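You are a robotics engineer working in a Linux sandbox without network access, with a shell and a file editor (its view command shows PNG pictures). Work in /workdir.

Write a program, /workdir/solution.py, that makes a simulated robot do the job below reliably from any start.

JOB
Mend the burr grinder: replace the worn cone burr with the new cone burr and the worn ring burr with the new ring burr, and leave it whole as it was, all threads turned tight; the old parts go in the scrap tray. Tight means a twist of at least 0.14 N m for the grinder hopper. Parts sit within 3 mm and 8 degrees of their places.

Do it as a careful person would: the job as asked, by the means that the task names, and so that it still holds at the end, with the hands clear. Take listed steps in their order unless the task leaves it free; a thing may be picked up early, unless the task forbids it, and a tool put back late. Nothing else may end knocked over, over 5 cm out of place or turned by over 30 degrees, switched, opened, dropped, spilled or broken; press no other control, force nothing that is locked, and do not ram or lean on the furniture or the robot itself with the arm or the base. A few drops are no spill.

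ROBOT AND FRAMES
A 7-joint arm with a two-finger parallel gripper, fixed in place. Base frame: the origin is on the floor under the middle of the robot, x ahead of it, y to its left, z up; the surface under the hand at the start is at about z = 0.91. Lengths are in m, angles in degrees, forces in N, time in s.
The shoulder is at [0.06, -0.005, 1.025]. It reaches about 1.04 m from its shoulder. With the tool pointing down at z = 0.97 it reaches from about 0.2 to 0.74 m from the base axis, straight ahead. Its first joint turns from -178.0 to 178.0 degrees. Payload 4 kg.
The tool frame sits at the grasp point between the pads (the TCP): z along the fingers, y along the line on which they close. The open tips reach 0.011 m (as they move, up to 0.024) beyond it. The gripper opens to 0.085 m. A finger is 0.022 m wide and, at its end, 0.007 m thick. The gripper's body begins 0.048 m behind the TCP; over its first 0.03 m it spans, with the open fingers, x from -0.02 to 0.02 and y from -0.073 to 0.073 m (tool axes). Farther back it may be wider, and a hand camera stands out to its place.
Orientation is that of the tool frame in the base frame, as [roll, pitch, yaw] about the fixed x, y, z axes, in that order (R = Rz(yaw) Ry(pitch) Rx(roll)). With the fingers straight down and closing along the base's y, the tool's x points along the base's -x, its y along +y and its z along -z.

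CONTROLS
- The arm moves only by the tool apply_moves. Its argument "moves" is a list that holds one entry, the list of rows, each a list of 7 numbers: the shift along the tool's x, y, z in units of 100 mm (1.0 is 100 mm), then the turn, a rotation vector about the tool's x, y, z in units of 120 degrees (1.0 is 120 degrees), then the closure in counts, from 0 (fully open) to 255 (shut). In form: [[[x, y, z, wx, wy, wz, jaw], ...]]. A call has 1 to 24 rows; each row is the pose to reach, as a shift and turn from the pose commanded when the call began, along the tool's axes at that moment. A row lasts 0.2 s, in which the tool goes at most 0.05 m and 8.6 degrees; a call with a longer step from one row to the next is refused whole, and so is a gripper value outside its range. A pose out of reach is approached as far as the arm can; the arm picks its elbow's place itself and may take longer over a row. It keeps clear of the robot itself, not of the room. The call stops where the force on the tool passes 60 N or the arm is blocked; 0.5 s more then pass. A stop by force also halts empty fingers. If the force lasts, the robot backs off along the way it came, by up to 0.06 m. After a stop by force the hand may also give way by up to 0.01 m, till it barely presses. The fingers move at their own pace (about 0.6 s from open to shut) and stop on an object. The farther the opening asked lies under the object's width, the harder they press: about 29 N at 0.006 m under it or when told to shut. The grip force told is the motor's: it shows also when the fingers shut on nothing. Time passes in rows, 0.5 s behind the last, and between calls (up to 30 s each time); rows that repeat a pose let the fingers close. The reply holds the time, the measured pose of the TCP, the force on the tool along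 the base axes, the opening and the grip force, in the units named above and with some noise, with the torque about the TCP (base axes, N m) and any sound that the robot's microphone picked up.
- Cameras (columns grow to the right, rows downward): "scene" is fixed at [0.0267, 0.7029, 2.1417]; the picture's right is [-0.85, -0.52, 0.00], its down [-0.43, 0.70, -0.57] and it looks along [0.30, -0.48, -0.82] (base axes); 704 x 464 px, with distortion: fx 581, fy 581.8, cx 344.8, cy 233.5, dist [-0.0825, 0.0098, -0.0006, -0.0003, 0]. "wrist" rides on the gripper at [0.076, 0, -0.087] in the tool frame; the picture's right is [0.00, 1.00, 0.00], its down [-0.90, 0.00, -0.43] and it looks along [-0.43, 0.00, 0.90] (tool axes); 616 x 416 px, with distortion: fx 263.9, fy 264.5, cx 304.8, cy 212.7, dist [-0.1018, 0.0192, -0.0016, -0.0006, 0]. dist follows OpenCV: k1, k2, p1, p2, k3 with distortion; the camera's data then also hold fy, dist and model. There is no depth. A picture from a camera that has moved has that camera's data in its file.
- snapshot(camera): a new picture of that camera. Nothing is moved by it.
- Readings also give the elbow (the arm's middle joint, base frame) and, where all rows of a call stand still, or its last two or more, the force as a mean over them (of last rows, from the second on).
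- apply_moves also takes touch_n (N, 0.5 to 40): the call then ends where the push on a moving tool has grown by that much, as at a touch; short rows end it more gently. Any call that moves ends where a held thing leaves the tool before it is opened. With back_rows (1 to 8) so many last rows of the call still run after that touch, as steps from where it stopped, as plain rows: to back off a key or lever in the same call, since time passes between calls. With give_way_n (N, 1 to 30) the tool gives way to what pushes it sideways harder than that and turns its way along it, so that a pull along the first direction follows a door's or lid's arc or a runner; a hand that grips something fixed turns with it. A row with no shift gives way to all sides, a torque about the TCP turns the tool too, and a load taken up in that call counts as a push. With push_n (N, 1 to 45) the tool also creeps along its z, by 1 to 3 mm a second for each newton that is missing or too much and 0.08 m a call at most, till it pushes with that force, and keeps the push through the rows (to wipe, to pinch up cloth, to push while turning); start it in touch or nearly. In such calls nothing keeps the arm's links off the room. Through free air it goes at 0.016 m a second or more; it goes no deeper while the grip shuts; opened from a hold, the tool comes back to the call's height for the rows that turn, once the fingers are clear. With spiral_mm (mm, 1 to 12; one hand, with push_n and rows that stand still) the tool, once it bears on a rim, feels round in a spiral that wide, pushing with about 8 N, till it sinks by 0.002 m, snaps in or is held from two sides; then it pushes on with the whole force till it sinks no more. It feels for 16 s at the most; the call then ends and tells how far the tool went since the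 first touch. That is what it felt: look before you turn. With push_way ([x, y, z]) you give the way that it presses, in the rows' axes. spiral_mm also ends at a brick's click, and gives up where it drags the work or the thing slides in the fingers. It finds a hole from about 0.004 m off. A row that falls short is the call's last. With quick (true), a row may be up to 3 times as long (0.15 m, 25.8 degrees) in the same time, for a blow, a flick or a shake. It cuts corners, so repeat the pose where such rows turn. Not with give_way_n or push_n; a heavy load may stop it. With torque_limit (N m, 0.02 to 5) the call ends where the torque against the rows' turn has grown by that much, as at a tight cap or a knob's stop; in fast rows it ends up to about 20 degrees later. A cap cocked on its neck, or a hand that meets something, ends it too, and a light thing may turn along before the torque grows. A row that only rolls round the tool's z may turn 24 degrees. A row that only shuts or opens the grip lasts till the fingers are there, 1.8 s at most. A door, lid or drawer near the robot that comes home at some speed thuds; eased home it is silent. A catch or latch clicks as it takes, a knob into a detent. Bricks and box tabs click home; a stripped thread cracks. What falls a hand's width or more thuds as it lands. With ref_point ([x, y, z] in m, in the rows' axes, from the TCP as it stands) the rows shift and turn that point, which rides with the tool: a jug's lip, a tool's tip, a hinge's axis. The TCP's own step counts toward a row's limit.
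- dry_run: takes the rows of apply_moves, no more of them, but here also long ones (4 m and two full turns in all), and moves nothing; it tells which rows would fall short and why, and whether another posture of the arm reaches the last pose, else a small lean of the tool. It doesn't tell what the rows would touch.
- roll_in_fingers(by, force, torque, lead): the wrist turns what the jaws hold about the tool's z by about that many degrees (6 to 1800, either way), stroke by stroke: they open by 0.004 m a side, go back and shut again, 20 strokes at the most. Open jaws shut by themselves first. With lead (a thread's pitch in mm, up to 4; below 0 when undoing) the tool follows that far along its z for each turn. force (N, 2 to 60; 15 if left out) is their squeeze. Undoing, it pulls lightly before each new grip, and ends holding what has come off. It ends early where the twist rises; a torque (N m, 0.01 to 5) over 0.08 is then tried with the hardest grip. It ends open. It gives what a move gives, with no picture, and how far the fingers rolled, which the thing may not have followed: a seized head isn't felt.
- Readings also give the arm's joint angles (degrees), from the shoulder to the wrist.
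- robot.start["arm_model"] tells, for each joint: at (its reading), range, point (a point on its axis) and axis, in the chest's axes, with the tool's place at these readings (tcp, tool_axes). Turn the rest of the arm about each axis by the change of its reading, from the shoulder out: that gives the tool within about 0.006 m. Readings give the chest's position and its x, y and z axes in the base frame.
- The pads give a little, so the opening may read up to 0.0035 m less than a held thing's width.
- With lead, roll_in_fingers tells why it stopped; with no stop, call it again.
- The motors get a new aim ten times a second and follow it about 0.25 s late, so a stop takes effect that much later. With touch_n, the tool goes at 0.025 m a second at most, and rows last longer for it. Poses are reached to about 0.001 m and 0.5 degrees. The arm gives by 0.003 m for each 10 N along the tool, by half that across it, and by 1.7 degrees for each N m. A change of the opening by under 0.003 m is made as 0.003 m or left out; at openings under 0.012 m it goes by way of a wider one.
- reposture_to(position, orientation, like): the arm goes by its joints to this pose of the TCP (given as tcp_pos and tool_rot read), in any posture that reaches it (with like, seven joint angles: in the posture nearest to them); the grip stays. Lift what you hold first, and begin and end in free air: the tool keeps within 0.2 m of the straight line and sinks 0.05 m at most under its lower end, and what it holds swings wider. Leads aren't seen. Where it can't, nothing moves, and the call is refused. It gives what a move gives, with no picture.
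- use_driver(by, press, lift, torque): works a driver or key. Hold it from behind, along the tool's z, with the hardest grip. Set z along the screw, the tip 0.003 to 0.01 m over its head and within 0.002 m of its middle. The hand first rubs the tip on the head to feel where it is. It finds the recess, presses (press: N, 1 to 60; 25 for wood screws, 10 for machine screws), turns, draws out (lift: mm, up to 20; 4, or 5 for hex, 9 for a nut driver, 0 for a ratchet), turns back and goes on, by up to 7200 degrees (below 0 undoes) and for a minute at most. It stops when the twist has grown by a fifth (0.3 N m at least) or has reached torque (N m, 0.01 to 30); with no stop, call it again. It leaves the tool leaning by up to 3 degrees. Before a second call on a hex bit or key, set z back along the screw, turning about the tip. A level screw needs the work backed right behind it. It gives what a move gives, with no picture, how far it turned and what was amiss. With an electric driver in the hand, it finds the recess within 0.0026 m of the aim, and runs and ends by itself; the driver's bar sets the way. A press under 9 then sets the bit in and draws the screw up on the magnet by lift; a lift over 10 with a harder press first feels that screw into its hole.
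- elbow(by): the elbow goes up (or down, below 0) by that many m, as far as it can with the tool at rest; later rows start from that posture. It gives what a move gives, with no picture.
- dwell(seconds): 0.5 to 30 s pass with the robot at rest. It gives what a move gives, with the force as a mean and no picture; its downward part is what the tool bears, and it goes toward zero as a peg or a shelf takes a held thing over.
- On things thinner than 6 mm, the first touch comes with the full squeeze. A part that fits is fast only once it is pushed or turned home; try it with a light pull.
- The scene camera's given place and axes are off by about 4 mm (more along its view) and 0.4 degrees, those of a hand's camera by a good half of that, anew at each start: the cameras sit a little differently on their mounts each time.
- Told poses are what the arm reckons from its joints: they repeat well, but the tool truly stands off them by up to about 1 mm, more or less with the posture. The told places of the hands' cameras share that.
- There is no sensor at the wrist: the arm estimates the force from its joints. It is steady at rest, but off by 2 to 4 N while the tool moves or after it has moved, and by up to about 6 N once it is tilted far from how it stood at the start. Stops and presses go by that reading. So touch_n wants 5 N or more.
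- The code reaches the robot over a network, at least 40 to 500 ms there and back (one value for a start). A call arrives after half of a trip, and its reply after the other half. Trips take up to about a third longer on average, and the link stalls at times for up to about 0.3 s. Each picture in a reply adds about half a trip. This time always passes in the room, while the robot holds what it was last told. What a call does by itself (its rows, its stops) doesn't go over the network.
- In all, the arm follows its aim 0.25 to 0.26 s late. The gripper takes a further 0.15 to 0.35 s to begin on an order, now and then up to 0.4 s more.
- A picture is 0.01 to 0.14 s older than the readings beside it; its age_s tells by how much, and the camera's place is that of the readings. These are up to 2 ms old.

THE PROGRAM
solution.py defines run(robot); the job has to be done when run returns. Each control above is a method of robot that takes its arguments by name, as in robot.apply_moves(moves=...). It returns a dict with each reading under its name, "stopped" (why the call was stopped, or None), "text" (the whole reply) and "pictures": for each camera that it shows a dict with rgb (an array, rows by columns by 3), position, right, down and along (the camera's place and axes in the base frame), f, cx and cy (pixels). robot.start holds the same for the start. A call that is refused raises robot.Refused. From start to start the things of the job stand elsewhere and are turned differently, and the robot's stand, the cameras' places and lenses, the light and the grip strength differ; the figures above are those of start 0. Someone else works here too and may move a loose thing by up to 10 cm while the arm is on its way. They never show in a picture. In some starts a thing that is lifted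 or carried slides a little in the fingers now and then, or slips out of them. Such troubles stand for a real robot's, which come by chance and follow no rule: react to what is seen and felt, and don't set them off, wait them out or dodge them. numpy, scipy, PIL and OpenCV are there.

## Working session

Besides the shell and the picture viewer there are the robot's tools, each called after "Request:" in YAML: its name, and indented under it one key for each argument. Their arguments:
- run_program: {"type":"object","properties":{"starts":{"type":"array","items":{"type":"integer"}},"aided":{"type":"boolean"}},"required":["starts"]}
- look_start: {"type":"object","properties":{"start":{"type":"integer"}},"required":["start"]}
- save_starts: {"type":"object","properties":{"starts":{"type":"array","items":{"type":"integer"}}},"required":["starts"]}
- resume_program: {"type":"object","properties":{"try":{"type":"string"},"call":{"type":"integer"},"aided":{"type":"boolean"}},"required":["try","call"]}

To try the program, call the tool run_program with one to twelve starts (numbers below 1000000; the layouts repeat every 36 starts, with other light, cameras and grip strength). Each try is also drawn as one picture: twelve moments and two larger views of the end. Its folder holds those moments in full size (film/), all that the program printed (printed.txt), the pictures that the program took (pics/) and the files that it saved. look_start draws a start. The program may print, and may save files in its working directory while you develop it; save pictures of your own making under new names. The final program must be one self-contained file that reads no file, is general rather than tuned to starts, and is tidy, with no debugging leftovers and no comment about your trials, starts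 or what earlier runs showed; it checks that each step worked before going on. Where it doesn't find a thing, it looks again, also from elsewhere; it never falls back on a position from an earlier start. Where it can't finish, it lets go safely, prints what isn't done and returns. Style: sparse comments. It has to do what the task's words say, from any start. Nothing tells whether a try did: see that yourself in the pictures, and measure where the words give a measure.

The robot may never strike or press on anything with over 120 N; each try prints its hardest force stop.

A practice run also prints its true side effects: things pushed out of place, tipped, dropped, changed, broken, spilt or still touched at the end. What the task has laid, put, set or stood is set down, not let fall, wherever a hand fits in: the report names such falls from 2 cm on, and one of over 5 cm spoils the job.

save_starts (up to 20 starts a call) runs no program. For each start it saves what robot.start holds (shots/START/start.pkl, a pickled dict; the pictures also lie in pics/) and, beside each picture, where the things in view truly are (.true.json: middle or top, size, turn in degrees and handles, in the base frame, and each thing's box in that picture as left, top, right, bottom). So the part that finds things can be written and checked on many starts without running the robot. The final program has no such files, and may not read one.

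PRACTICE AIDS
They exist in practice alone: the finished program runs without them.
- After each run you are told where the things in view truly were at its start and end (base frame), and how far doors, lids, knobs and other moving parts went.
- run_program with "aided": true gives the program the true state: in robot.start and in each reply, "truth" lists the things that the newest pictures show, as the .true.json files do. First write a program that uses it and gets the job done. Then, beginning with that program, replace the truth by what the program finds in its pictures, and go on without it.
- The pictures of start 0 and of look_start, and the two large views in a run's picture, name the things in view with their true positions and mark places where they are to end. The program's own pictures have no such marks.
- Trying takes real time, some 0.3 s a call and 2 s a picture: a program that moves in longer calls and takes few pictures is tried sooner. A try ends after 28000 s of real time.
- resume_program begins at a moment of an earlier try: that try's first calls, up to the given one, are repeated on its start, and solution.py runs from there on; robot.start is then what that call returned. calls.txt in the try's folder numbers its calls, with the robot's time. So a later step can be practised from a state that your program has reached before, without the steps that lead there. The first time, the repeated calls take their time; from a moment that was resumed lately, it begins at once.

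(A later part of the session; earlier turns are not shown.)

View /workdir/v/sc0.png

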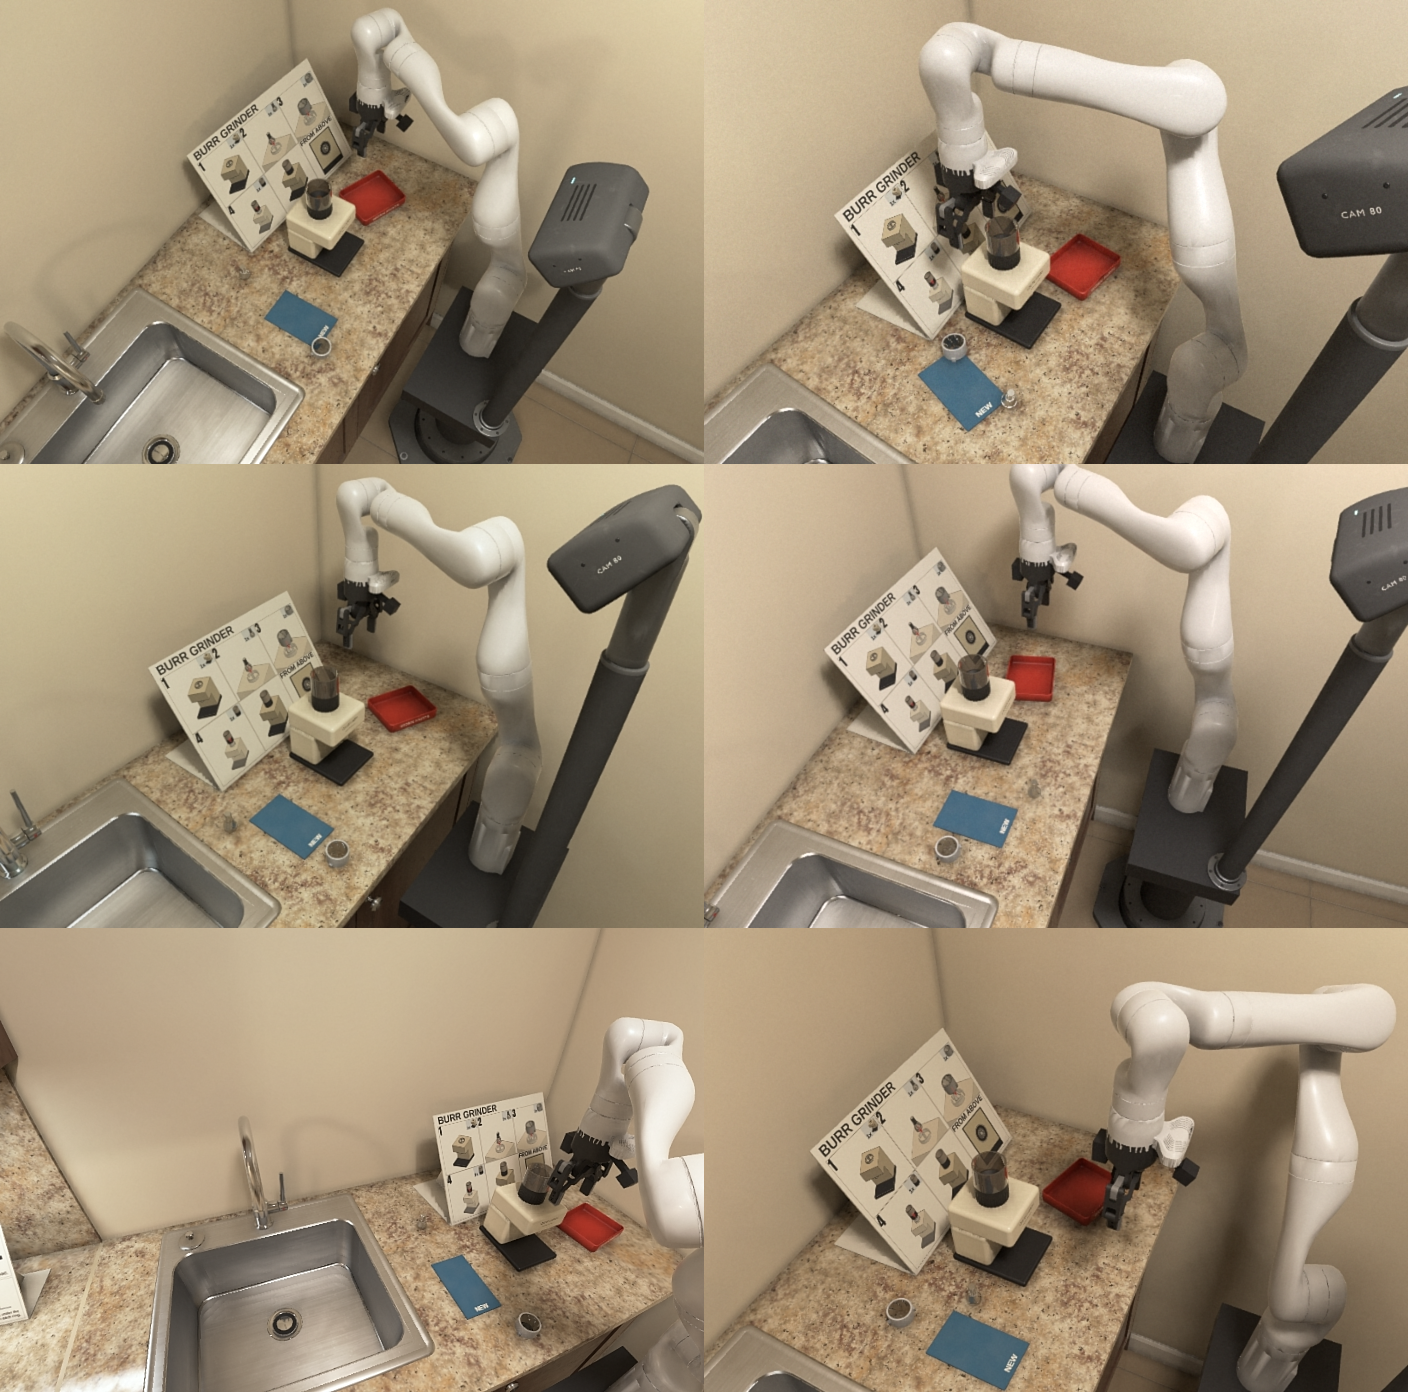

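View /workdir/v/sc1.png

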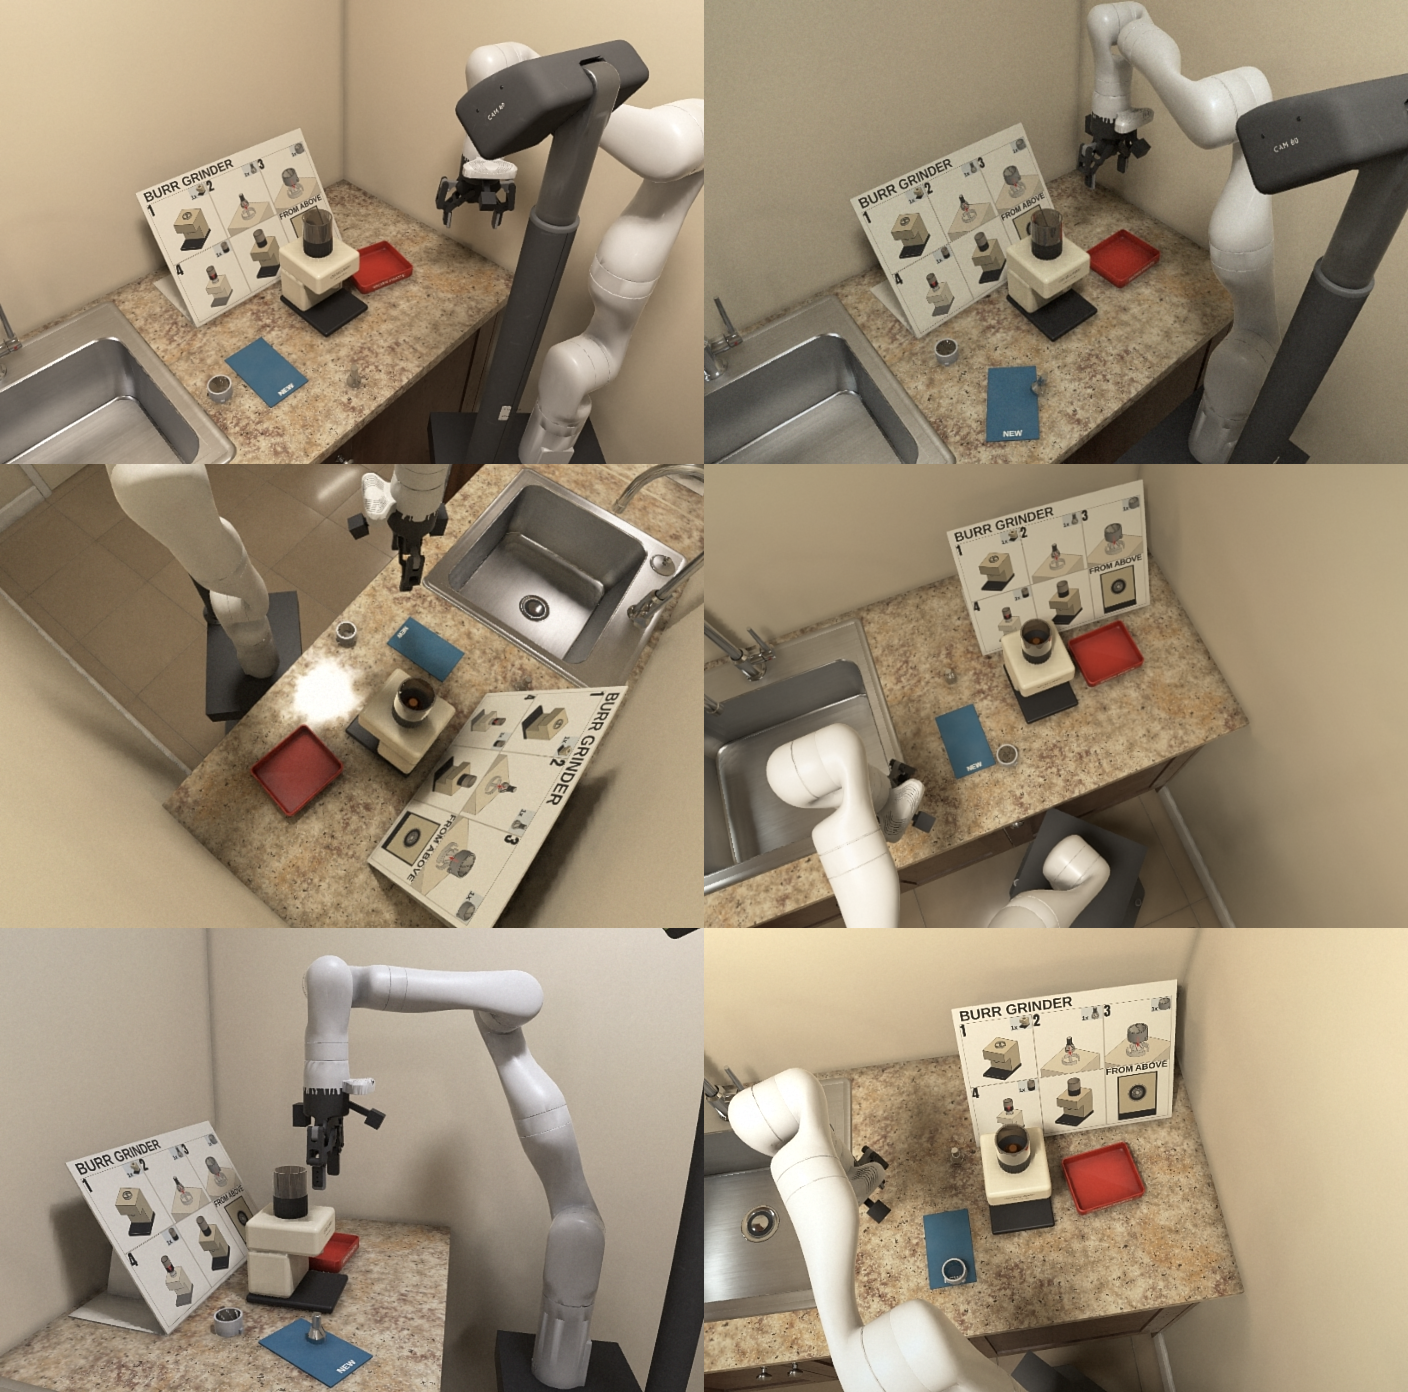

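```bash
cd /workdir; sed -n 92,100p summ.txt | cut -c1-300; python3 -c "
import cv2,numpy as np
ims=[cv2.resize(cv2.imread(f'shots/{s}/pics/000_scene.png'),(352,232),interpolation=cv2.INTER_AREA) for s in range(12,36)]
cv2.imwrite('v/rest.png',np.vstack([np.hstack(ims[i*4:i*4+4]) for i in range(6)]))
"
```

```text
     spares pad [0.387, -0.177, 0.912] [0.09, 0.15, 0.004] -134.0 0 [0.91, 0.914]
     burr grinder [0.345, -0.345, 0.994] [0.124, 0.155, 0.168] -135.0 0 [0.91, 1.078]
     tap spout [0.922, -0.068, 1.182] {'name': 'tap spout', 'centre': [0.922, -0.068, 1.182], 'handles': [[0.843, 0.011, 1.146]], 'moves': 'turns', 'axis': [0.0, 0.0, 1.0], 'pivot': [0.977, -0.123, 1.002], 'now': 0.0, 'shut_open': [0.0, 60.0], 'box': [-21, 125, 14, 168]} None None None
12 [0.3736, -0.0074, 1.1293] [179.9, 0.1, -180.0] [-0.02  0.61  2.07] 581.0 (464, 704, 3) 263.9 (416, 616, 3)
     new cone burr [0.564, 0.108, 0.936] [0.024, 0.028, 0.044] -70.0 0 [0.914, 0.958]
     new ring burr [0.603, 0.23, 0.923] [0.051, 0.044, 0.026] -33.0 0 [0.91, 0.936]
     grinder hopper [0.55, -0.05, 1.099] [0.059, 0.059, 0.078] -90.0 0 [1.06, 1.138]
     burr grinder [0.538, -0.05, 0.994] [0.124, 0.155, 0.168] -90.0 0 [0.91, 1.078]
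     spares pad [0.527, 0.147, 0.912] [0.09, 0.15, 0.004] -114.0 0 [0.91, 0.914]
```

View /workdir/v/rest.png

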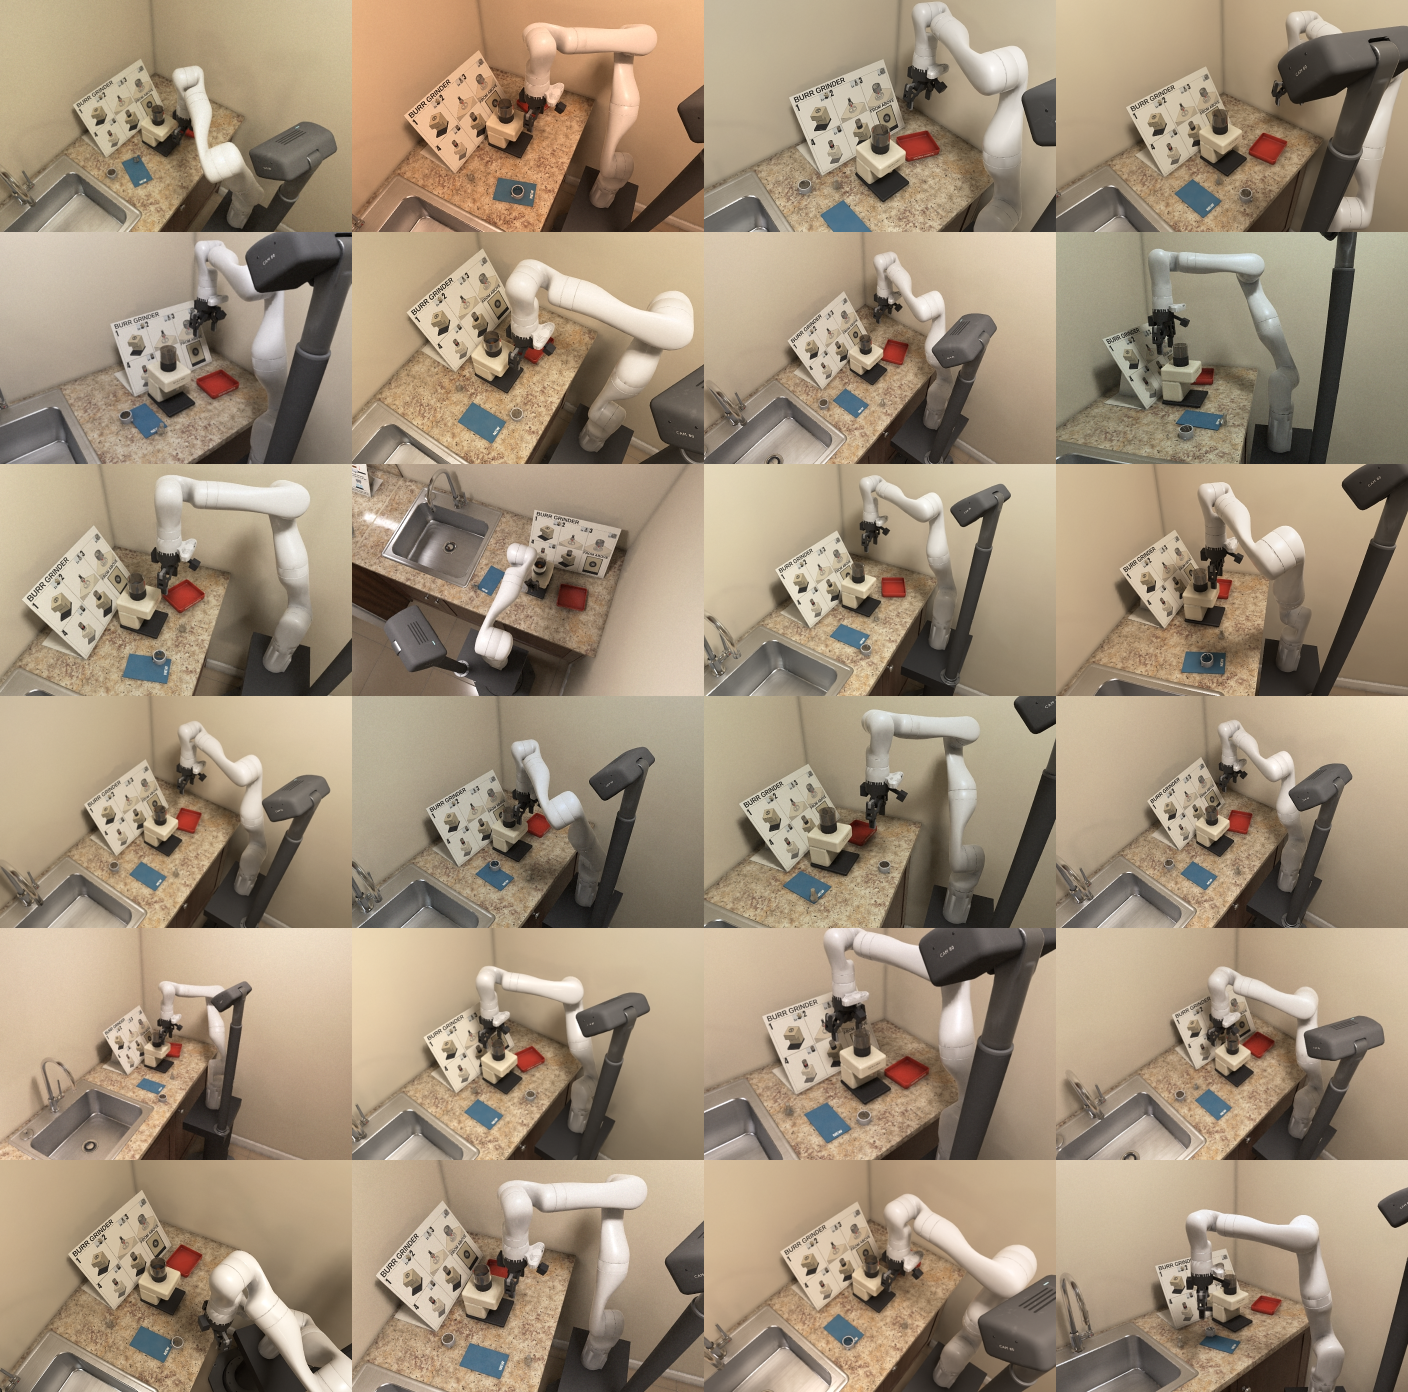

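```bash
mkdir -p /workdir/dev; cd /workdir; cat > dev/base.py <<'E'
import numpy as np, cv2, json, pickle
from scipy.spatial.transform import Rotation as Rot

def rmat(rpy): return Rot.from_euler('xyz', rpy, degrees=True).as_matrix()
def rz(a): return Rot.from_euler('z', a, degrees=True).as_matrix()
DOWN = np.diag([-1., 1., -1.])
def down(yaw=0., pitch=0.):
    return rz(yaw) @ Rot.from_euler('y', -pitch, degrees=True).as_matrix() @ DOWN
CAM_P = np.array([0.076, 0, -0.087]); CAM_A = np.array([-0.4306, 0, 0.9026])

class Arm:
    def __init__(s, robot):
        s.r = robot; s.last = robot.start; s.jaw = 0; s.n = 0
        if s.last['grip_width'] < 0.08: s.jaw = 255
    @property
    def p(s): return np.array(s.last['tcp_pos'])
    @property
    def R(s): return rmat(s.last['tool_rot'])
    def show(s, tag=''):
        l = s.last
        print(tag, 't', l['clock'], 'p', l['tcp_pos'], l['tool_rot'], 'F', l['contact_force'], 'T', l['ft_torque'], 'w', l['grip_width'], l['finger_force'], 'stop', l['stopped'])
    def move(s, p=None, R=None, jaw=None, step=0.04, turn=8., hold=0, **kw):
        p = s.p if p is None else np.array(p, float); R = s.R if R is None else R
        if jaw is not None: s.jaw = jaw
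        while True:
            d = s.R.T @ (p - s.p); w = Rot.from_matrix(s.R.T @ R).as_rotvec(degrees=True)
            n = int(max(1, np.ceil(np.linalg.norm(d) / step), np.ceil(np.linalg.norm(w) / turn)))
            rows = [[*(d * k / n * 10), *(w * k / n / 120), s.jaw] for k in range(1, min(n, 24) + 1)]
            rows += [rows[-1]] * min(hold, 24 - len(rows))
            s.last = s.r.apply_moves(moves=[[list(map(float, r)) for r in rows]], **kw)
            if n <= 24 or s.last['stopped']: return s.last
    def grip(s, jaw):
        s.jaw = jaw
        s.last = s.r.apply_moves(moves=[[[0, 0, 0, 0, 0, 0, jaw]]]); return s.last
    def snap(s, cam='wrist', name=None):
        r = s.r.snapshot(camera=cam); pic = r['pictures'][cam]
        if name:
            pickle.dump(dict(pic=pic, tcp=s.last['tcp_pos'], rot=s.last['tool_rot'], truth=r.get('truth')), open(f'{name}.pkl', 'wb'))
        return pic
    def look(s, target, dist, yaw=0., pitch=0., name=None):
        R = down(yaw, pitch)
        s.move(np.array(target) - R @ CAM_A * dist - R @ CAM_P, R)
        return s.snap(name=name)

def thing(rep, name):
    for t in rep.get('truth', []) if isinstance(rep.get('truth'), list) else []:
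        if t['name'] == name and 'centre' in t: return t
E
cat > dev/e1.py <<'E'
def run(robot):
    a = Arm(robot)
    print(robot.start.get('truth'))
    a.move(a.p + [0, 0, 0.13]); print(a.last['text']); print(a.last.keys(), a.last['pictures'].keys())
    # leaflet
    for y in (0.07, -0.055, -0.18):
        a.look([0.70, y, 1.10], 0.2, 0, 25); a.show('leaf')
    a.move([0.5, 0.05, 1.25], down())
    a.look([0.5, 0.05, 1.10], 0.19, 0, -25.5); a.show('top')
    a.move([0.45, 0.2, 1.25], down())
    a.look([0.346, 0.291, 0.925], 0.25, 0, 0); a.show('ring')
    for yaw in (0, 60, 120):
        a.look([0.346, 0.291, 0.925], 0.16, yaw, 0); a.show('ring')
    a.move(a.p + [0, 0, 0.1], down())
    a.move([0.55, 0.26, 1.1], down())
    for yaw in (0, -45):
        a.look([0.613, 0.224, 0.932], 0.16, yaw, 0); a.show('cone')
E
cat dev/base.py dev/e1.py > solution.py
```

```text
(no output)
```

Request:
run_program:
  starts: [0]
  aided: true

```text
start 0: the program ran to its end; ended at 30 s after 25 calls; force stops 0; side effects: none; picture: runs/003_start0/film.png
truly, at the start (base frame, m): new cone burr middle [0.613, 0.224, 0.932], turned 148.0 degrees; new ring burr middle [0.346, 0.291, 0.925], turned -118.0 degrees; grinder hopper middle [0.5, 0.05, 1.099], turned -90.0 degrees; scrap tray top [0.463, -0.139, 0.914], turned -113.0 degrees; scrap tray middle [0.463, -0.139, 0.924], turned -113.0 degrees; burr grinder middle [0.488, 0.05, 0.994], turned -90.0 degrees; grinder leaflet middle [0.71, -0.055, 1.043], turned -96.0 degrees
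truly, at the end (base frame, m): new cone burr middle [0.613, 0.224, 0.932], turned 148.0 degrees; new ring burr middle [0.346, 0.291, 0.925], turned -118.0 degrees; grinder hopper middle [0.5, 0.05, 1.099], turned -90.0 degrees; scrap tray top [0.463, -0.139, 0.914], turned -113.0 degrees; spares pad middle [0.43, 0.25, 0.912], turned -90.0 degrees; burr grinder middle [0.488, 0.05, 0.994], turned -90.0 degrees; grinder leaflet middle [0.71, -0.055, 1.043], turned -96.0 degrees; scrap tray middle [0.463, -0.139, 0.924], turned -113.0 degrees; tap lever middle [0.778, 0.594, 0.982], turned to 0.0 degrees (shut 0.0, open 40.0)
truly, parts that move: tap lever turns from 0 (shut) to 40 (open) degrees: 0 at the start, 0 to 0 on the way, 0 at the end; tap spout turns from 0 (shut) to 60 (open) degrees: 0 at the start, 0 to 0 on the way, 0 at the end
'tilt': 0, 'foot_top_z': [1.06, 1.138]}, {'name': 'scrap tray', 'top': [0.463, -0.139, 0.914], 'size': [0.134, 0.114], 'yaw': -113.0}, {'name': 'scrap tray', 'centre': [0.463, -0.139, 0.924], 'size': [0.14, 0.12, 0.028], 'yaw': -113.0, 'tilt': 0, 'foot_top_z': [0.91, 0.938]}, {'name': 'burr grinder', 'centre': [0.488, 0.05, 0.994], 'size': [0.124, 0.155, 0.168], 'yaw': -90.0, 'tilt': 0, 'foot_top_z': [0.91, 1.078]}, {'name': 'grinder leaflet', 'centre': [0.71, -0.055, 1.043], 'size': [0.42, 0.193, 0.265], 'yaw': -96.0, 'tilt': 0, 'foot_top_z': [0.91, 1.175]}]
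clock: 2.9
tcp_pos: [0.4744, -0.1445, 1.2583]
tool_rot: [-179.6, 1.6, -180.0]
contact_force: [0.1, 0.1, -1.1]
ft_torque: [-0.2, -0.08, 0.15]
grip_width: 0.0851
finger_force: 0.2
joint angles: [-26.0, 22.4, -14.3, 39.1, 6.1, 117.5, -164.3]
elbow: [0.2, -0.075, 1.415]
joints allow a turn about the tool's z of: [0.0, 0.0]
chest position: [-0.0001, -0.0001, 1.0249]
chest axes: [[1.0, 0.0, 0.0], [0.0, 1.0, 0.0], [0.0, 0.0, 1.0]]
dict_keys(['stopped', 'text', 'clock', 'tcp_pos', 'tool_rot', 'contact_force', 'ft_torque', 'grip_width', 'finger_force', 'joint angles', 'elbow', "joints allow a turn about the tool's z of", 'chest position', 'chest axes', 'truth', 'pictures']) dict_keys([])
leaf t 5.5 p [0.6508, 0.0701, 1.1787] [179.9, 23.2, 179.9] F [-1.0, -0.1, -1.0] T [-0.06, -0.18, 0.01] w 0.0851 0.0 stop None
leaf t 7.0 p [0.6519, -0.0538, 1.1785] [179.6, 25.4, 180.0] F [-1.7, 0.2, -1.1] T [-0.33, -0.35, 0.05] w 0.0851 0.0 stop None
leaf t 8.7 p [0.65, -0.1808, 1.1812] [-179.9, 24.9, 179.9] F [-0.8, 0.1, -0.1] T [-0.14, -0.1, 0.08] w 0.0851 0.2 stop None
top t 12.0 p [0.5048, 0.0424, 1.2453] [179.9, 0.8, -179.9] F [-0.5, -0.4, 0.0] T [-0.12, -0.2, -0.03] w 0.0851 0.1 stop None
ring t 15.6 p [0.3142, 0.2908, 1.0632] [-180.0, 0.1, 180.0] F [-0.2, 0.1, 0.0] T [-0.27, -0.19, 0.12] w 0.0851 0.1 stop None
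ring t 16.9 p [0.354, 0.2905, 0.9828] [-180.0, -0.3, 180.0] F [-0.2, 0.0, 0.6] T [-0.12, -0.25, 0.2] w 0.0851 0.1 stop None
ring t 19.2 p [0.3493, 0.2973, 0.9826] [179.8, 0.0, -119.7] F [0.7, -0.6, -0.4] T [-0.04, -0.03, 0.11] w 0.0851 0.1 stop None
ring t 21.5 p [0.3419, 0.2971, 0.9821] [-179.9, -0.3, -60.0] F [0.1, -0.8, -0.6] T [0.02, -0.21, 0.08] w 0.0851 0.1 stop None
cone t 28.6 p [0.6211, 0.2247, 0.99] [179.8, 0.0, -179.7] F [0.1, -0.8, 0.0] T [0.19, -0.06, 0.16] w 0.0851 0.0 stop None
cone t 30.1 p [0.6193, 0.2228, 0.9891] [-180.0, 0.1, 172.3] F [0.0, -0.6, 0.1] T [0.05, 0.01, 0.2] w 0.0851 0.0 stop None
```

```bash
cd /workdir; ls runs/003_start0 runs/003_start0/pics; cat runs/003_start0/calls.txt | cut -c1-200 | head -8; cat > dev/mont.py <<'E'
import sys,cv2,numpy as np,glob
def mont(files,out,cols=2,scale=1.0,crop=None):
    ims=[]
    for f in files:
        im=cv2.imread(f) if isinstance(f,str) else f
        if crop: im=im[crop[1]:crop[3],crop[0]:crop[2]]
        if scale!=1: im=cv2.resize(im,None,fx=scale,fy=scale,interpolation=cv2.INTER_CUBIC if scale>1 else cv2.INTER_AREA)
        ims.append(im)
    h=max(i.shape[0] for i in ims); w=max(i.shape[1] for i in ims)
    rows=(len(ims)+cols-1)//cols
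    o=np.zeros((rows*h,cols*w,3),np.uint8)
    for k,i in enumerate(ims): o[k//cols*h:k//cols*h+i.shape[0],k%cols*w:k%cols*w+i.shape[1]]=i
    cv2.imwrite(out,o)
if __name__=='__main__':
    out=sys.argv[1]; cols=int(sys.argv[2]); sc=float(sys.argv[3]); crop=None if sys.argv[4]=='-' else list(map(int,sys.argv[4].split(',')))
    mont(sys.argv[5:],out,cols,sc,crop)
E
```

```text
runs/003_start0:
calls.txt
film
film.png
pics
printed.txt
solution.py

runs/003_start0/pics:
000_scene.json
000_scene.png
000_wrist.json
000_wrist.png
004_wrist.json
004_wrist.png
006_wrist.json
006_wrist.png
008_wrist.json
008_wrist.png
012_wrist.json
012_wrist.png
015_wrist.json
015_wrist.png
018_wrist.json
018_wrist.png
020_wrist.json
020_wrist.png
022_wrist.json
022_wrist.png
027_wrist.json
027_wrist.png
029_wrist.json
029_wrist.png
1 2.9 s apply_moves
2 5.5 s apply_moves
3 5.6 s snapshot
4 7.0 s apply_moves
5 7.1 s snapshot
6 8.7 s apply_moves
7 8.8 s snapshot
8 11.2 s apply_moves
```

```bash
cd /workdir; P=runs/003_start0/pics; python3 - <<'E'
import cv2,sys
sys.path.insert(0,'dev')
from mont import mont
P='runs/003_start0/pics'
mont([cv2.rotate(cv2.imread(f'{P}/{k}_wrist.png'),cv2.ROTATE_180) for k in ('004','006','008')]+[cv2.imread(f'{P}/012_wrist.png')],'v/a.png',2,1.4)
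mont([f'{P}/{k}_wrist.png' for k in ('015','018','020','022','027','029')],'v/b.png',3,2.4,(205,110,405,310))
E
```

```text
(no output)
```

View /workdir/v/a.png

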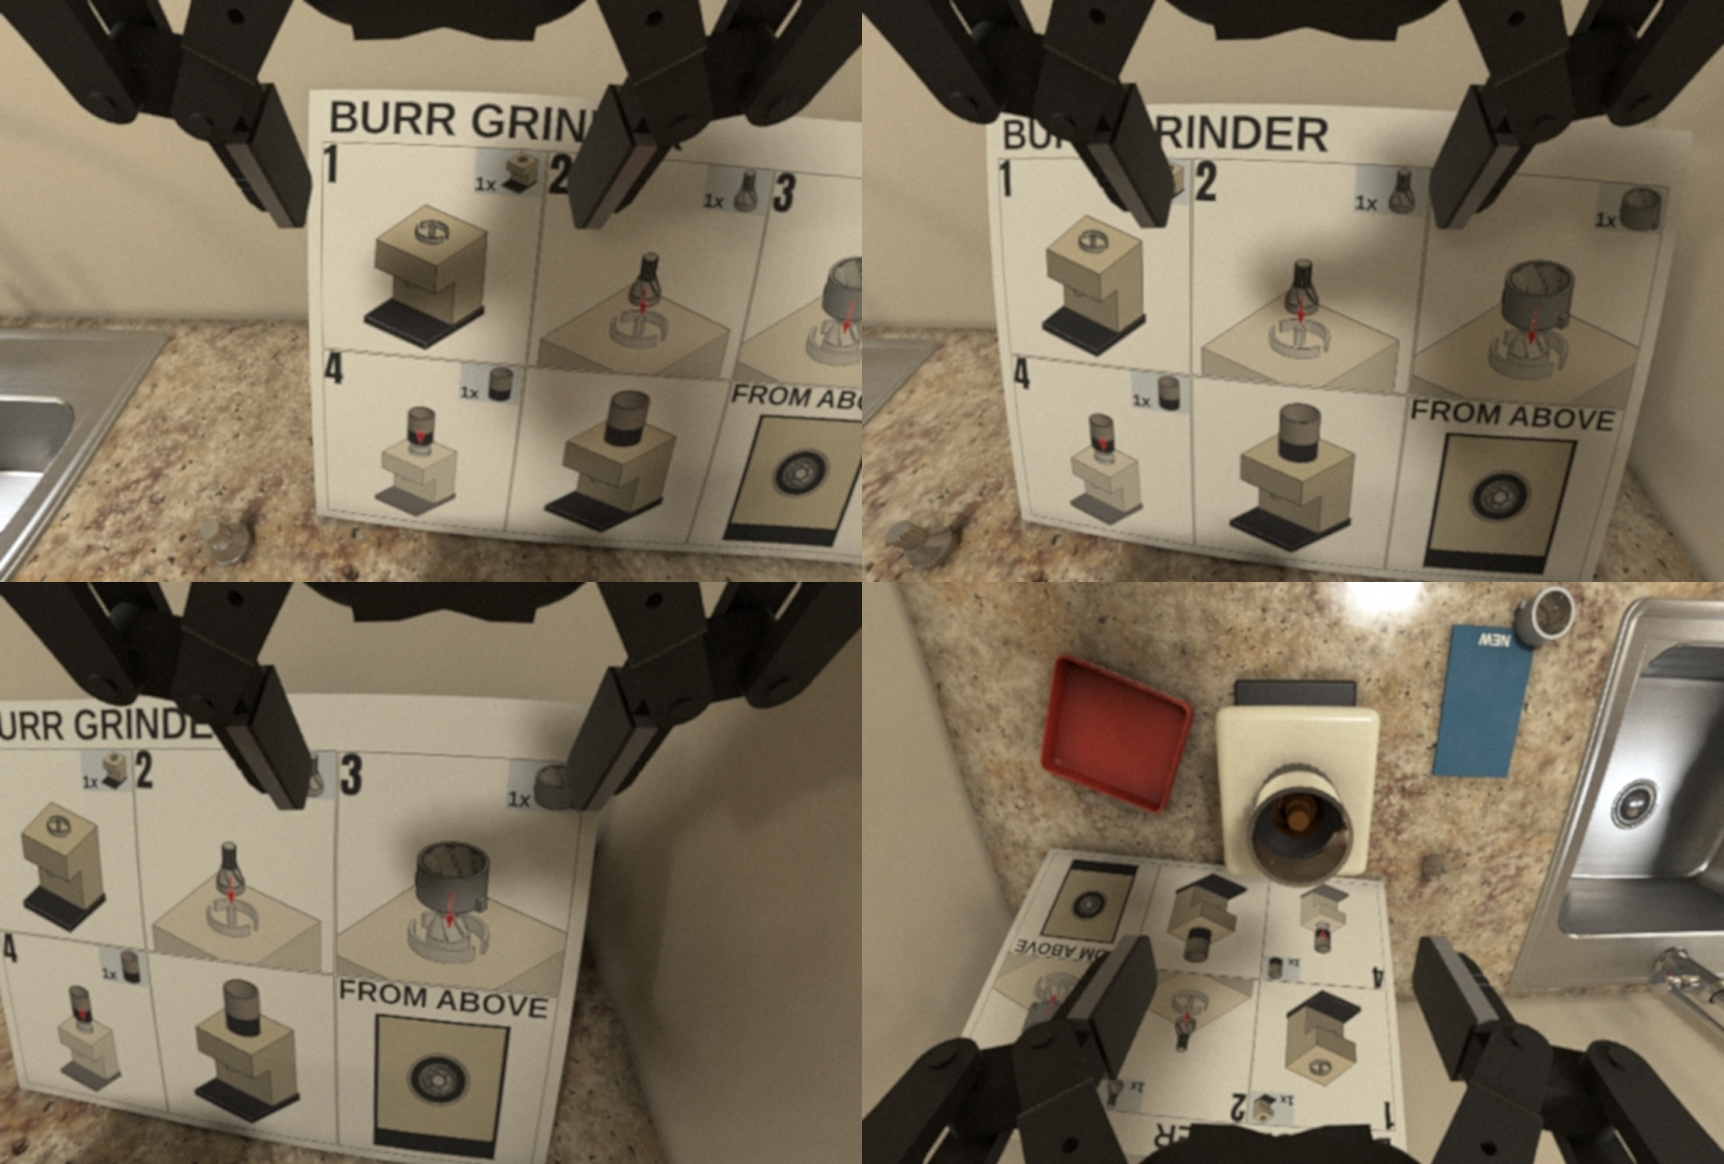

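View /workdir/v/b.png

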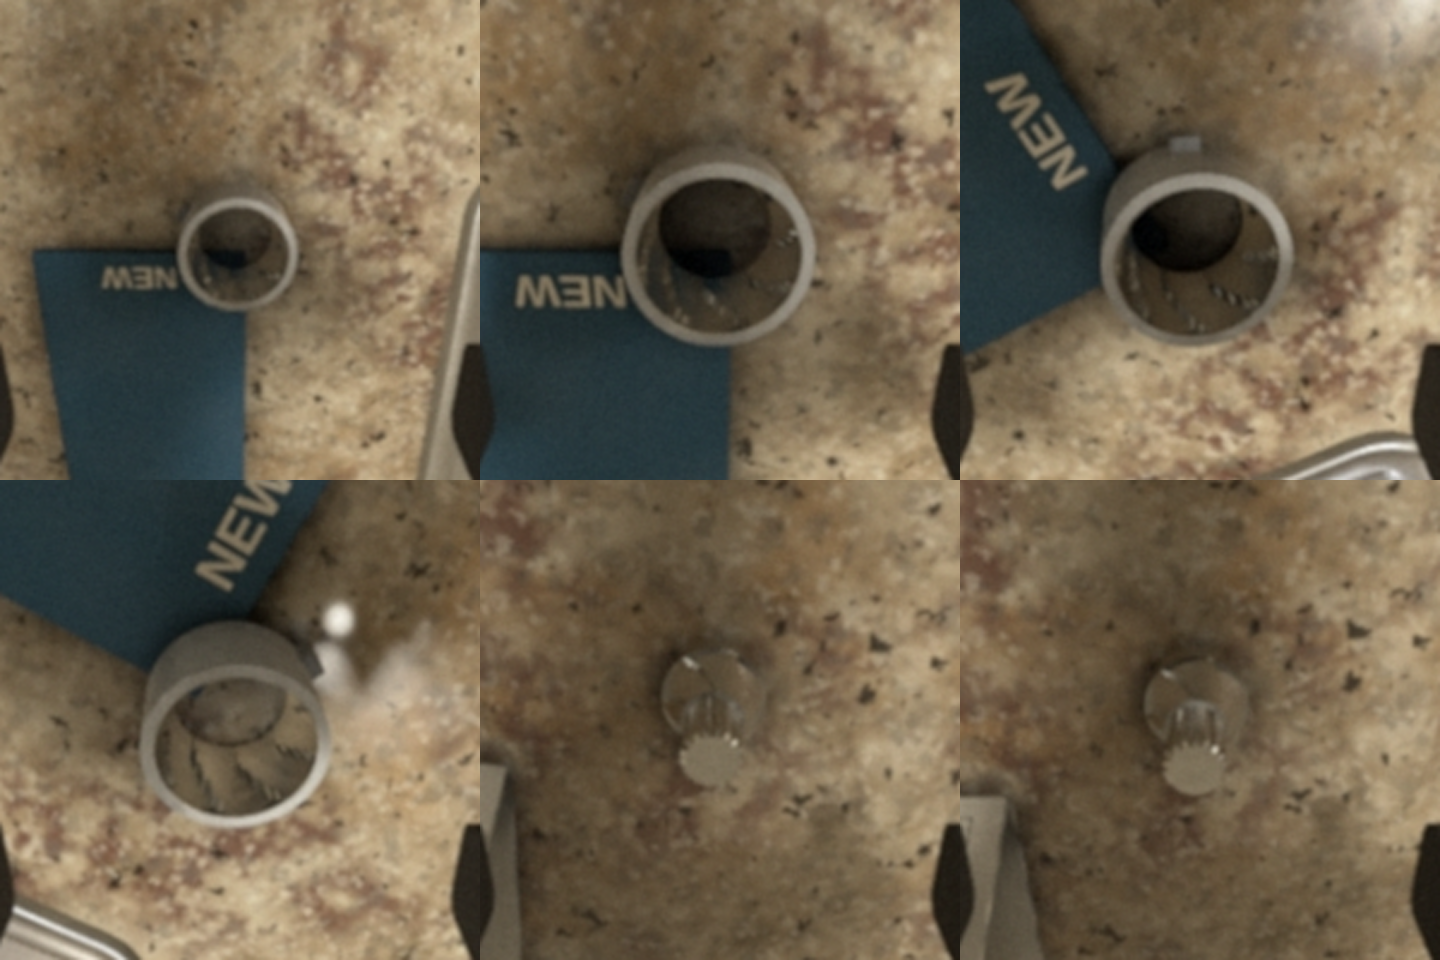

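```bash
cd /workdir; cat > dev/e2.py <<'E'
def tr(a):
    r = a.r.snapshot(camera='scene')
    for t in r['truth']:
        if 'centre' in t and ('burr' in t['name'] or 'hopper' in t['name']): print('   ', t['name'], t['centre'], t['yaw'], t['tilt'], t['foot_top_z'])
def run(robot):
    a = Arm(robot)
    a.move(a.p + [0, 0, 0.07], down(20))
    a.move([0.63, -0.08, 1.19], down(10, 35)); a.snap()
    a.move([0.66, -0.17, 1.17], down(10, 40)); a.snap()
    a.move([0.5, 0.05, 1.2], down(90)); a.show(); print(a.last['joint angles'])
    a.move([0.5, 0.05, 1.17], down(90)); a.snap()
    a.move([0.5, 0.05, 1.115], down(90), hold=2); a.move([0.5, 0.05, 1.115], down(90), hold=2); a.snap(); a.show()
    for k in range(8):
        a.last = robot.roll_in_fingers(by=-180, lead=-3, force=25)
        print(a.last['text']); print({k: v for k, v in a.last.items() if k not in ('text', 'truth', 'pictures')}.keys())
        tr(a)
        if a.last['grip_width'] < 0.061: break
    a.snap()
E
cat dev/base.py dev/e2.py > solution.py
```

```text
(no output)
```

Request:
run_program:
  starts: [0]
  aided: true

```text
start 0: the program ran to its end; ended at 86 s after 20 calls; force stops 0; side effects: grinder hopper is still touched; picture: runs/004_start0/film.png
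truly, at the start (base frame, m): new cone burr middle [0.613, 0.224, 0.932], turned 148.0 degrees; new ring burr middle [0.346, 0.291, 0.925], turned -118.0 degrees; grinder hopper middle [0.5, 0.05, 1.099], turned -90.0 degrees; scrap tray top [0.463, -0.139, 0.914], turned -113.0 degrees; scrap tray middle [0.463, -0.139, 0.924], turned -113.0 degrees; burr grinder middle [0.488, 0.05, 0.994], turned -90.0 degrees; grinder leaflet middle [0.71, -0.055, 1.043], turned -96.0 degrees
truly, at the end (base frame, m): new cone burr middle [0.613, 0.224, 0.932], turned 148.0 degrees; new ring burr middle [0.346, 0.291, 0.925], turned -118.0 degrees; grinder hopper middle [0.499, 0.05, 1.11], turned -150.0 degrees; worn ring burr middle [0.5, 0.05, 1.073], turned -90.0 degrees; scrap tray top [0.463, -0.139, 0.914], turned -113.0 degrees; burr grinder middle [0.488, 0.05, 0.994], turned -90.0 degrees; grinder leaflet middle [0.71, -0.055, 1.043], turned -96.0 degrees; scrap tray middle [0.463, -0.139, 0.924], turned -113.0 degrees; spares pad middle [0.43, 0.25, 0.912], turned -90.0 degrees
, 0.0, 1.0]]
fingers rolled: -180.0
strokes: 3
dict_keys(['stopped', 'clock', 'tcp_pos', 'tool_rot', 'contact_force', 'mean force', 'ft_torque', 'grip_width', 'finger_force', 'joint angles', 'elbow', 'chest position', 'chest axes', 'fingers rolled', 'strokes'])
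    new cone burr [0.613, 0.224, 0.932] 148.0 0 [0.91, 0.954]
    new ring burr [0.346, 0.291, 0.925] -118.0 7 [0.91, 0.941]
    grinder hopper [0.5, 0.05, 1.103] -90.0 0 [1.064, 1.142]
    worn cone burr [0.5, 0.05, 1.082] -90.0 0 [1.06, 1.104]
    burr grinder [0.488, 0.05, 0.994] -90.0 0 [0.91, 1.078]
clock: 76.8
tcp_pos: [0.4996, 0.0496, 1.1225]
tool_rot: [179.6, -0.3, 90.1]
contact_force: [0.3, -1.2, 0.3]
mean force: [0.29, -1.19, 0.17]
ft_torque: [-0.07, 0.0, 0.16]
grip_width: 0.0733
finger_force: 0.0
joint angles: [-20.1, 22.1, -41.8, 70.5, 14.3, 92.1, 71.3]
elbow: [0.2018, -0.06, 1.416]
chest position: [-0.0001, -0.0001, 1.0249]
chest axes: [[1.0, 0.0, 0.0], [0.0, 1.0, 0.0], [0.0, 0.0, 1.0]]
fingers rolled: -180.0
strokes: 3
dict_keys(['stopped', 'clock', 'tcp_pos', 'tool_rot', 'contact_force', 'mean force', 'ft_torque', 'grip_width', 'finger_force', 'joint angles', 'elbow', 'chest position', 'chest axes', 'fingers rolled', 'strokes'])
    new cone burr [0.613, 0.224, 0.932] 148.0 0 [0.91, 0.954]
    new ring burr [0.346, 0.291, 0.925] -118.0 7 [0.91, 0.941]
    grinder hopper [0.5, 0.05, 1.105] 90.0 0 [1.066, 1.144]
    worn cone burr [0.5, 0.05, 1.082] -90.0 0 [1.06, 1.104]
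    burr grinder [0.488, 0.05, 0.994] -90.0 0 [0.91, 1.078]
clock: 86.0
tcp_pos: [0.4993, 0.0495, 1.1277]
tool_rot: [179.7, 0.6, -149.7]
contact_force: [0.2, -0.6, -3.1]
ft_torque: [-0.03, -0.07, -0.03]
grip_width: 0.0587
finger_force: 28.8
joint angles: [-33.0, 33.8, -76.8, 69.1, 33.2, 99.6, 175.7]
elbow: [0.246, -0.1331, 1.378]
chest position: [-0.0001, -0.0001, 1.0249]
chest axes: [[1.0, 0.0, 0.0], [0.0, 1.0, 0.0], [0.0, 0.0, 1.0]]
fingers rolled: -120.0
strokes: 2
stopped: it has come off its thread and is still held
dict_keys(['stopped', 'clock', 'tcp_pos', 'tool_rot', 'contact_force', 'ft_torque', 'grip_width', 'finger_force', 'joint angles', 'elbow', 'chest position', 'chest axes', 'fingers rolled', 'strokes'])
    new cone burr [0.613, 0.224, 0.932] 148.0 0 [0.91, 0.954]
    new ring burr [0.346, 0.291, 0.925] -118.0 7 [0.91, 0.941]
    grinder hopper [0.499, 0.05, 1.11] -150.0 1 [1.071, 1.15]
    worn cone burr [0.5, 0.05, 1.082] -90.0 0 [1.06, 1.104]
    burr grinder [0.488, 0.05, 0.994] -90.0 0 [0.91, 1.078]
```

```bash
cd /workdir; grep -v -E "^(chest|dict_keys|elbow|    new|    burr)" runs/004_start0/printed.txt | cut -c1-200; cat runs/004_start0/calls.txt; ls runs/004_start0/pics | grep png
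```

```text
 t 8.9 p [0.5014, 0.0488, 1.2003] [180.0, 0.1, -90.2] F [-0.4, -0.4, -0.5] T [0.03, -0.28, 0.21] w 0.0851 0.2 stop None
[8.7, 19.7, 4.7, 53.9, -1.8, 106.5, -95.0]
 t 12.5 p [0.4997, 0.0506, 1.1148] [179.8, 0.1, -90.2] F [-0.6, -0.7, 0.0] T [-0.06, -0.17, -0.07] w 0.0851 0.1 stop None
clock: 24.9
tcp_pos: [0.5, 0.0495, 1.1174]
tool_rot: [179.9, 0.0, 90.2]
contact_force: [0.5, -0.7, -0.7]
mean force: [0.51, -0.77, -0.68]
ft_torque: [-0.03, 0.05, 0.3]
grip_width: 0.0729
finger_force: 0.1
joint angles: [-10.8, 19.7, -26.1, 71.4, 8.6, 90.6, 76.4]
fingers rolled: -180.0
strokes: 2
    grinder hopper [0.5, 0.05, 1.101] 90.0 0 [1.062, 1.14]
    worn cone burr [0.5, 0.05, 1.082] -90.0 0 [1.06, 1.104]
clock: 50.7
tcp_pos: [0.4996, 0.0496, 1.1196]
tool_rot: [179.8, -0.1, 90.1]
contact_force: [-1.0, -0.5, 0.0]
mean force: [-1.13, -0.43, -0.09]
ft_torque: [0.03, -0.24, 0.18]
grip_width: 0.0729
finger_force: 0.0
joint angles: [-19.8, 22.3, -41.6, 70.8, 14.5, 91.9, 71.0]
fingers rolled: -180.0
strokes: 3
    grinder hopper [0.5, 0.05, 1.103] -90.0 0 [1.064, 1.142]
    worn cone burr [0.5, 0.05, 1.082] -90.0 0 [1.06, 1.104]
clock: 76.8
tcp_pos: [0.4996, 0.0496, 1.1225]
tool_rot: [179.6, -0.3, 90.1]
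contact_force: [0.3, -1.2, 0.3]
mean force: [0.29, -1.19, 0.17]
ft_torque: [-0.07, 0.0, 0.16]
grip_width: 0.0733
finger_force: 0.0
joint angles: [-20.1, 22.1, -41.8, 70.5, 14.3, 92.1, 71.3]
fingers rolled: -180.0
strokes: 3
    grinder hopper [0.5, 0.05, 1.105] 90.0 0 [1.066, 1.144]
    worn cone burr [0.5, 0.05, 1.082] -90.0 0 [1.06, 1.104]
clock: 86.0
tcp_pos: [0.4993, 0.0495, 1.1277]
tool_rot: [179.7, 0.6, -149.7]
contact_force: [0.2, -0.6, -3.1]
ft_torque: [-0.03, -0.07, -0.03]
grip_width: 0.0587
finger_force: 28.8
joint angles: [-33.0, 33.8, -76.8, 69.1, 33.2, 99.6, 175.7]
fingers rolled: -120.0
strokes: 2
stopped: it has come off its thread and is still held
    grinder hopper [0.499, 0.05, 1.11] -150.0 1 [1.071, 1.15]
    worn cone burr [0.5, 0.05, 1.082] -90.0 0 [1.06, 1.104]
1 1.3 s apply_moves
2 2.8 s apply_moves
3 2.9 s snapshot
4 4.9 s apply_moves
5 5.0 s snapshot
6 8.9 s apply_moves
7 9.8 s apply_moves
8 9.9 s snapshot
9 11.3 s apply_moves
10 12.5 s apply_moves
11 12.6 s snapshot
12 24.9 s roll_in_fingers
13 25.0 s snapshot
14 50.7 s roll_in_fingers
15 50.8 s snapshot
16 76.8 s roll_in_fingers
17 76.8 s snapshot
18 86.0 s roll_in_fingers
19 86.1 s snapshot
20 86.2 s snapshot
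000_scene.png
000_wrist.png
003_wrist.png
005_wrist.png
009_wrist.png
012_wrist.png
015_scene.png
018_scene.png
021_scene.png
024_scene.png
025_wrist.png
```

```bash
cd /workdir; python3 - <<'E'
import cv2,sys
sys.path.insert(0,'dev')
from mont import mont
P='runs/004_start0/pics'
mont([cv2.rotate(cv2.imread(f'{P}/{k}_wrist.png'),cv2.ROTATE_180) for k in ('003','005')]+[cv2.imread(f'{P}/{k}_wrist.png') for k in ('009','012')],'v/a.png',2,1.3)
E
```

```text
(no output)
```

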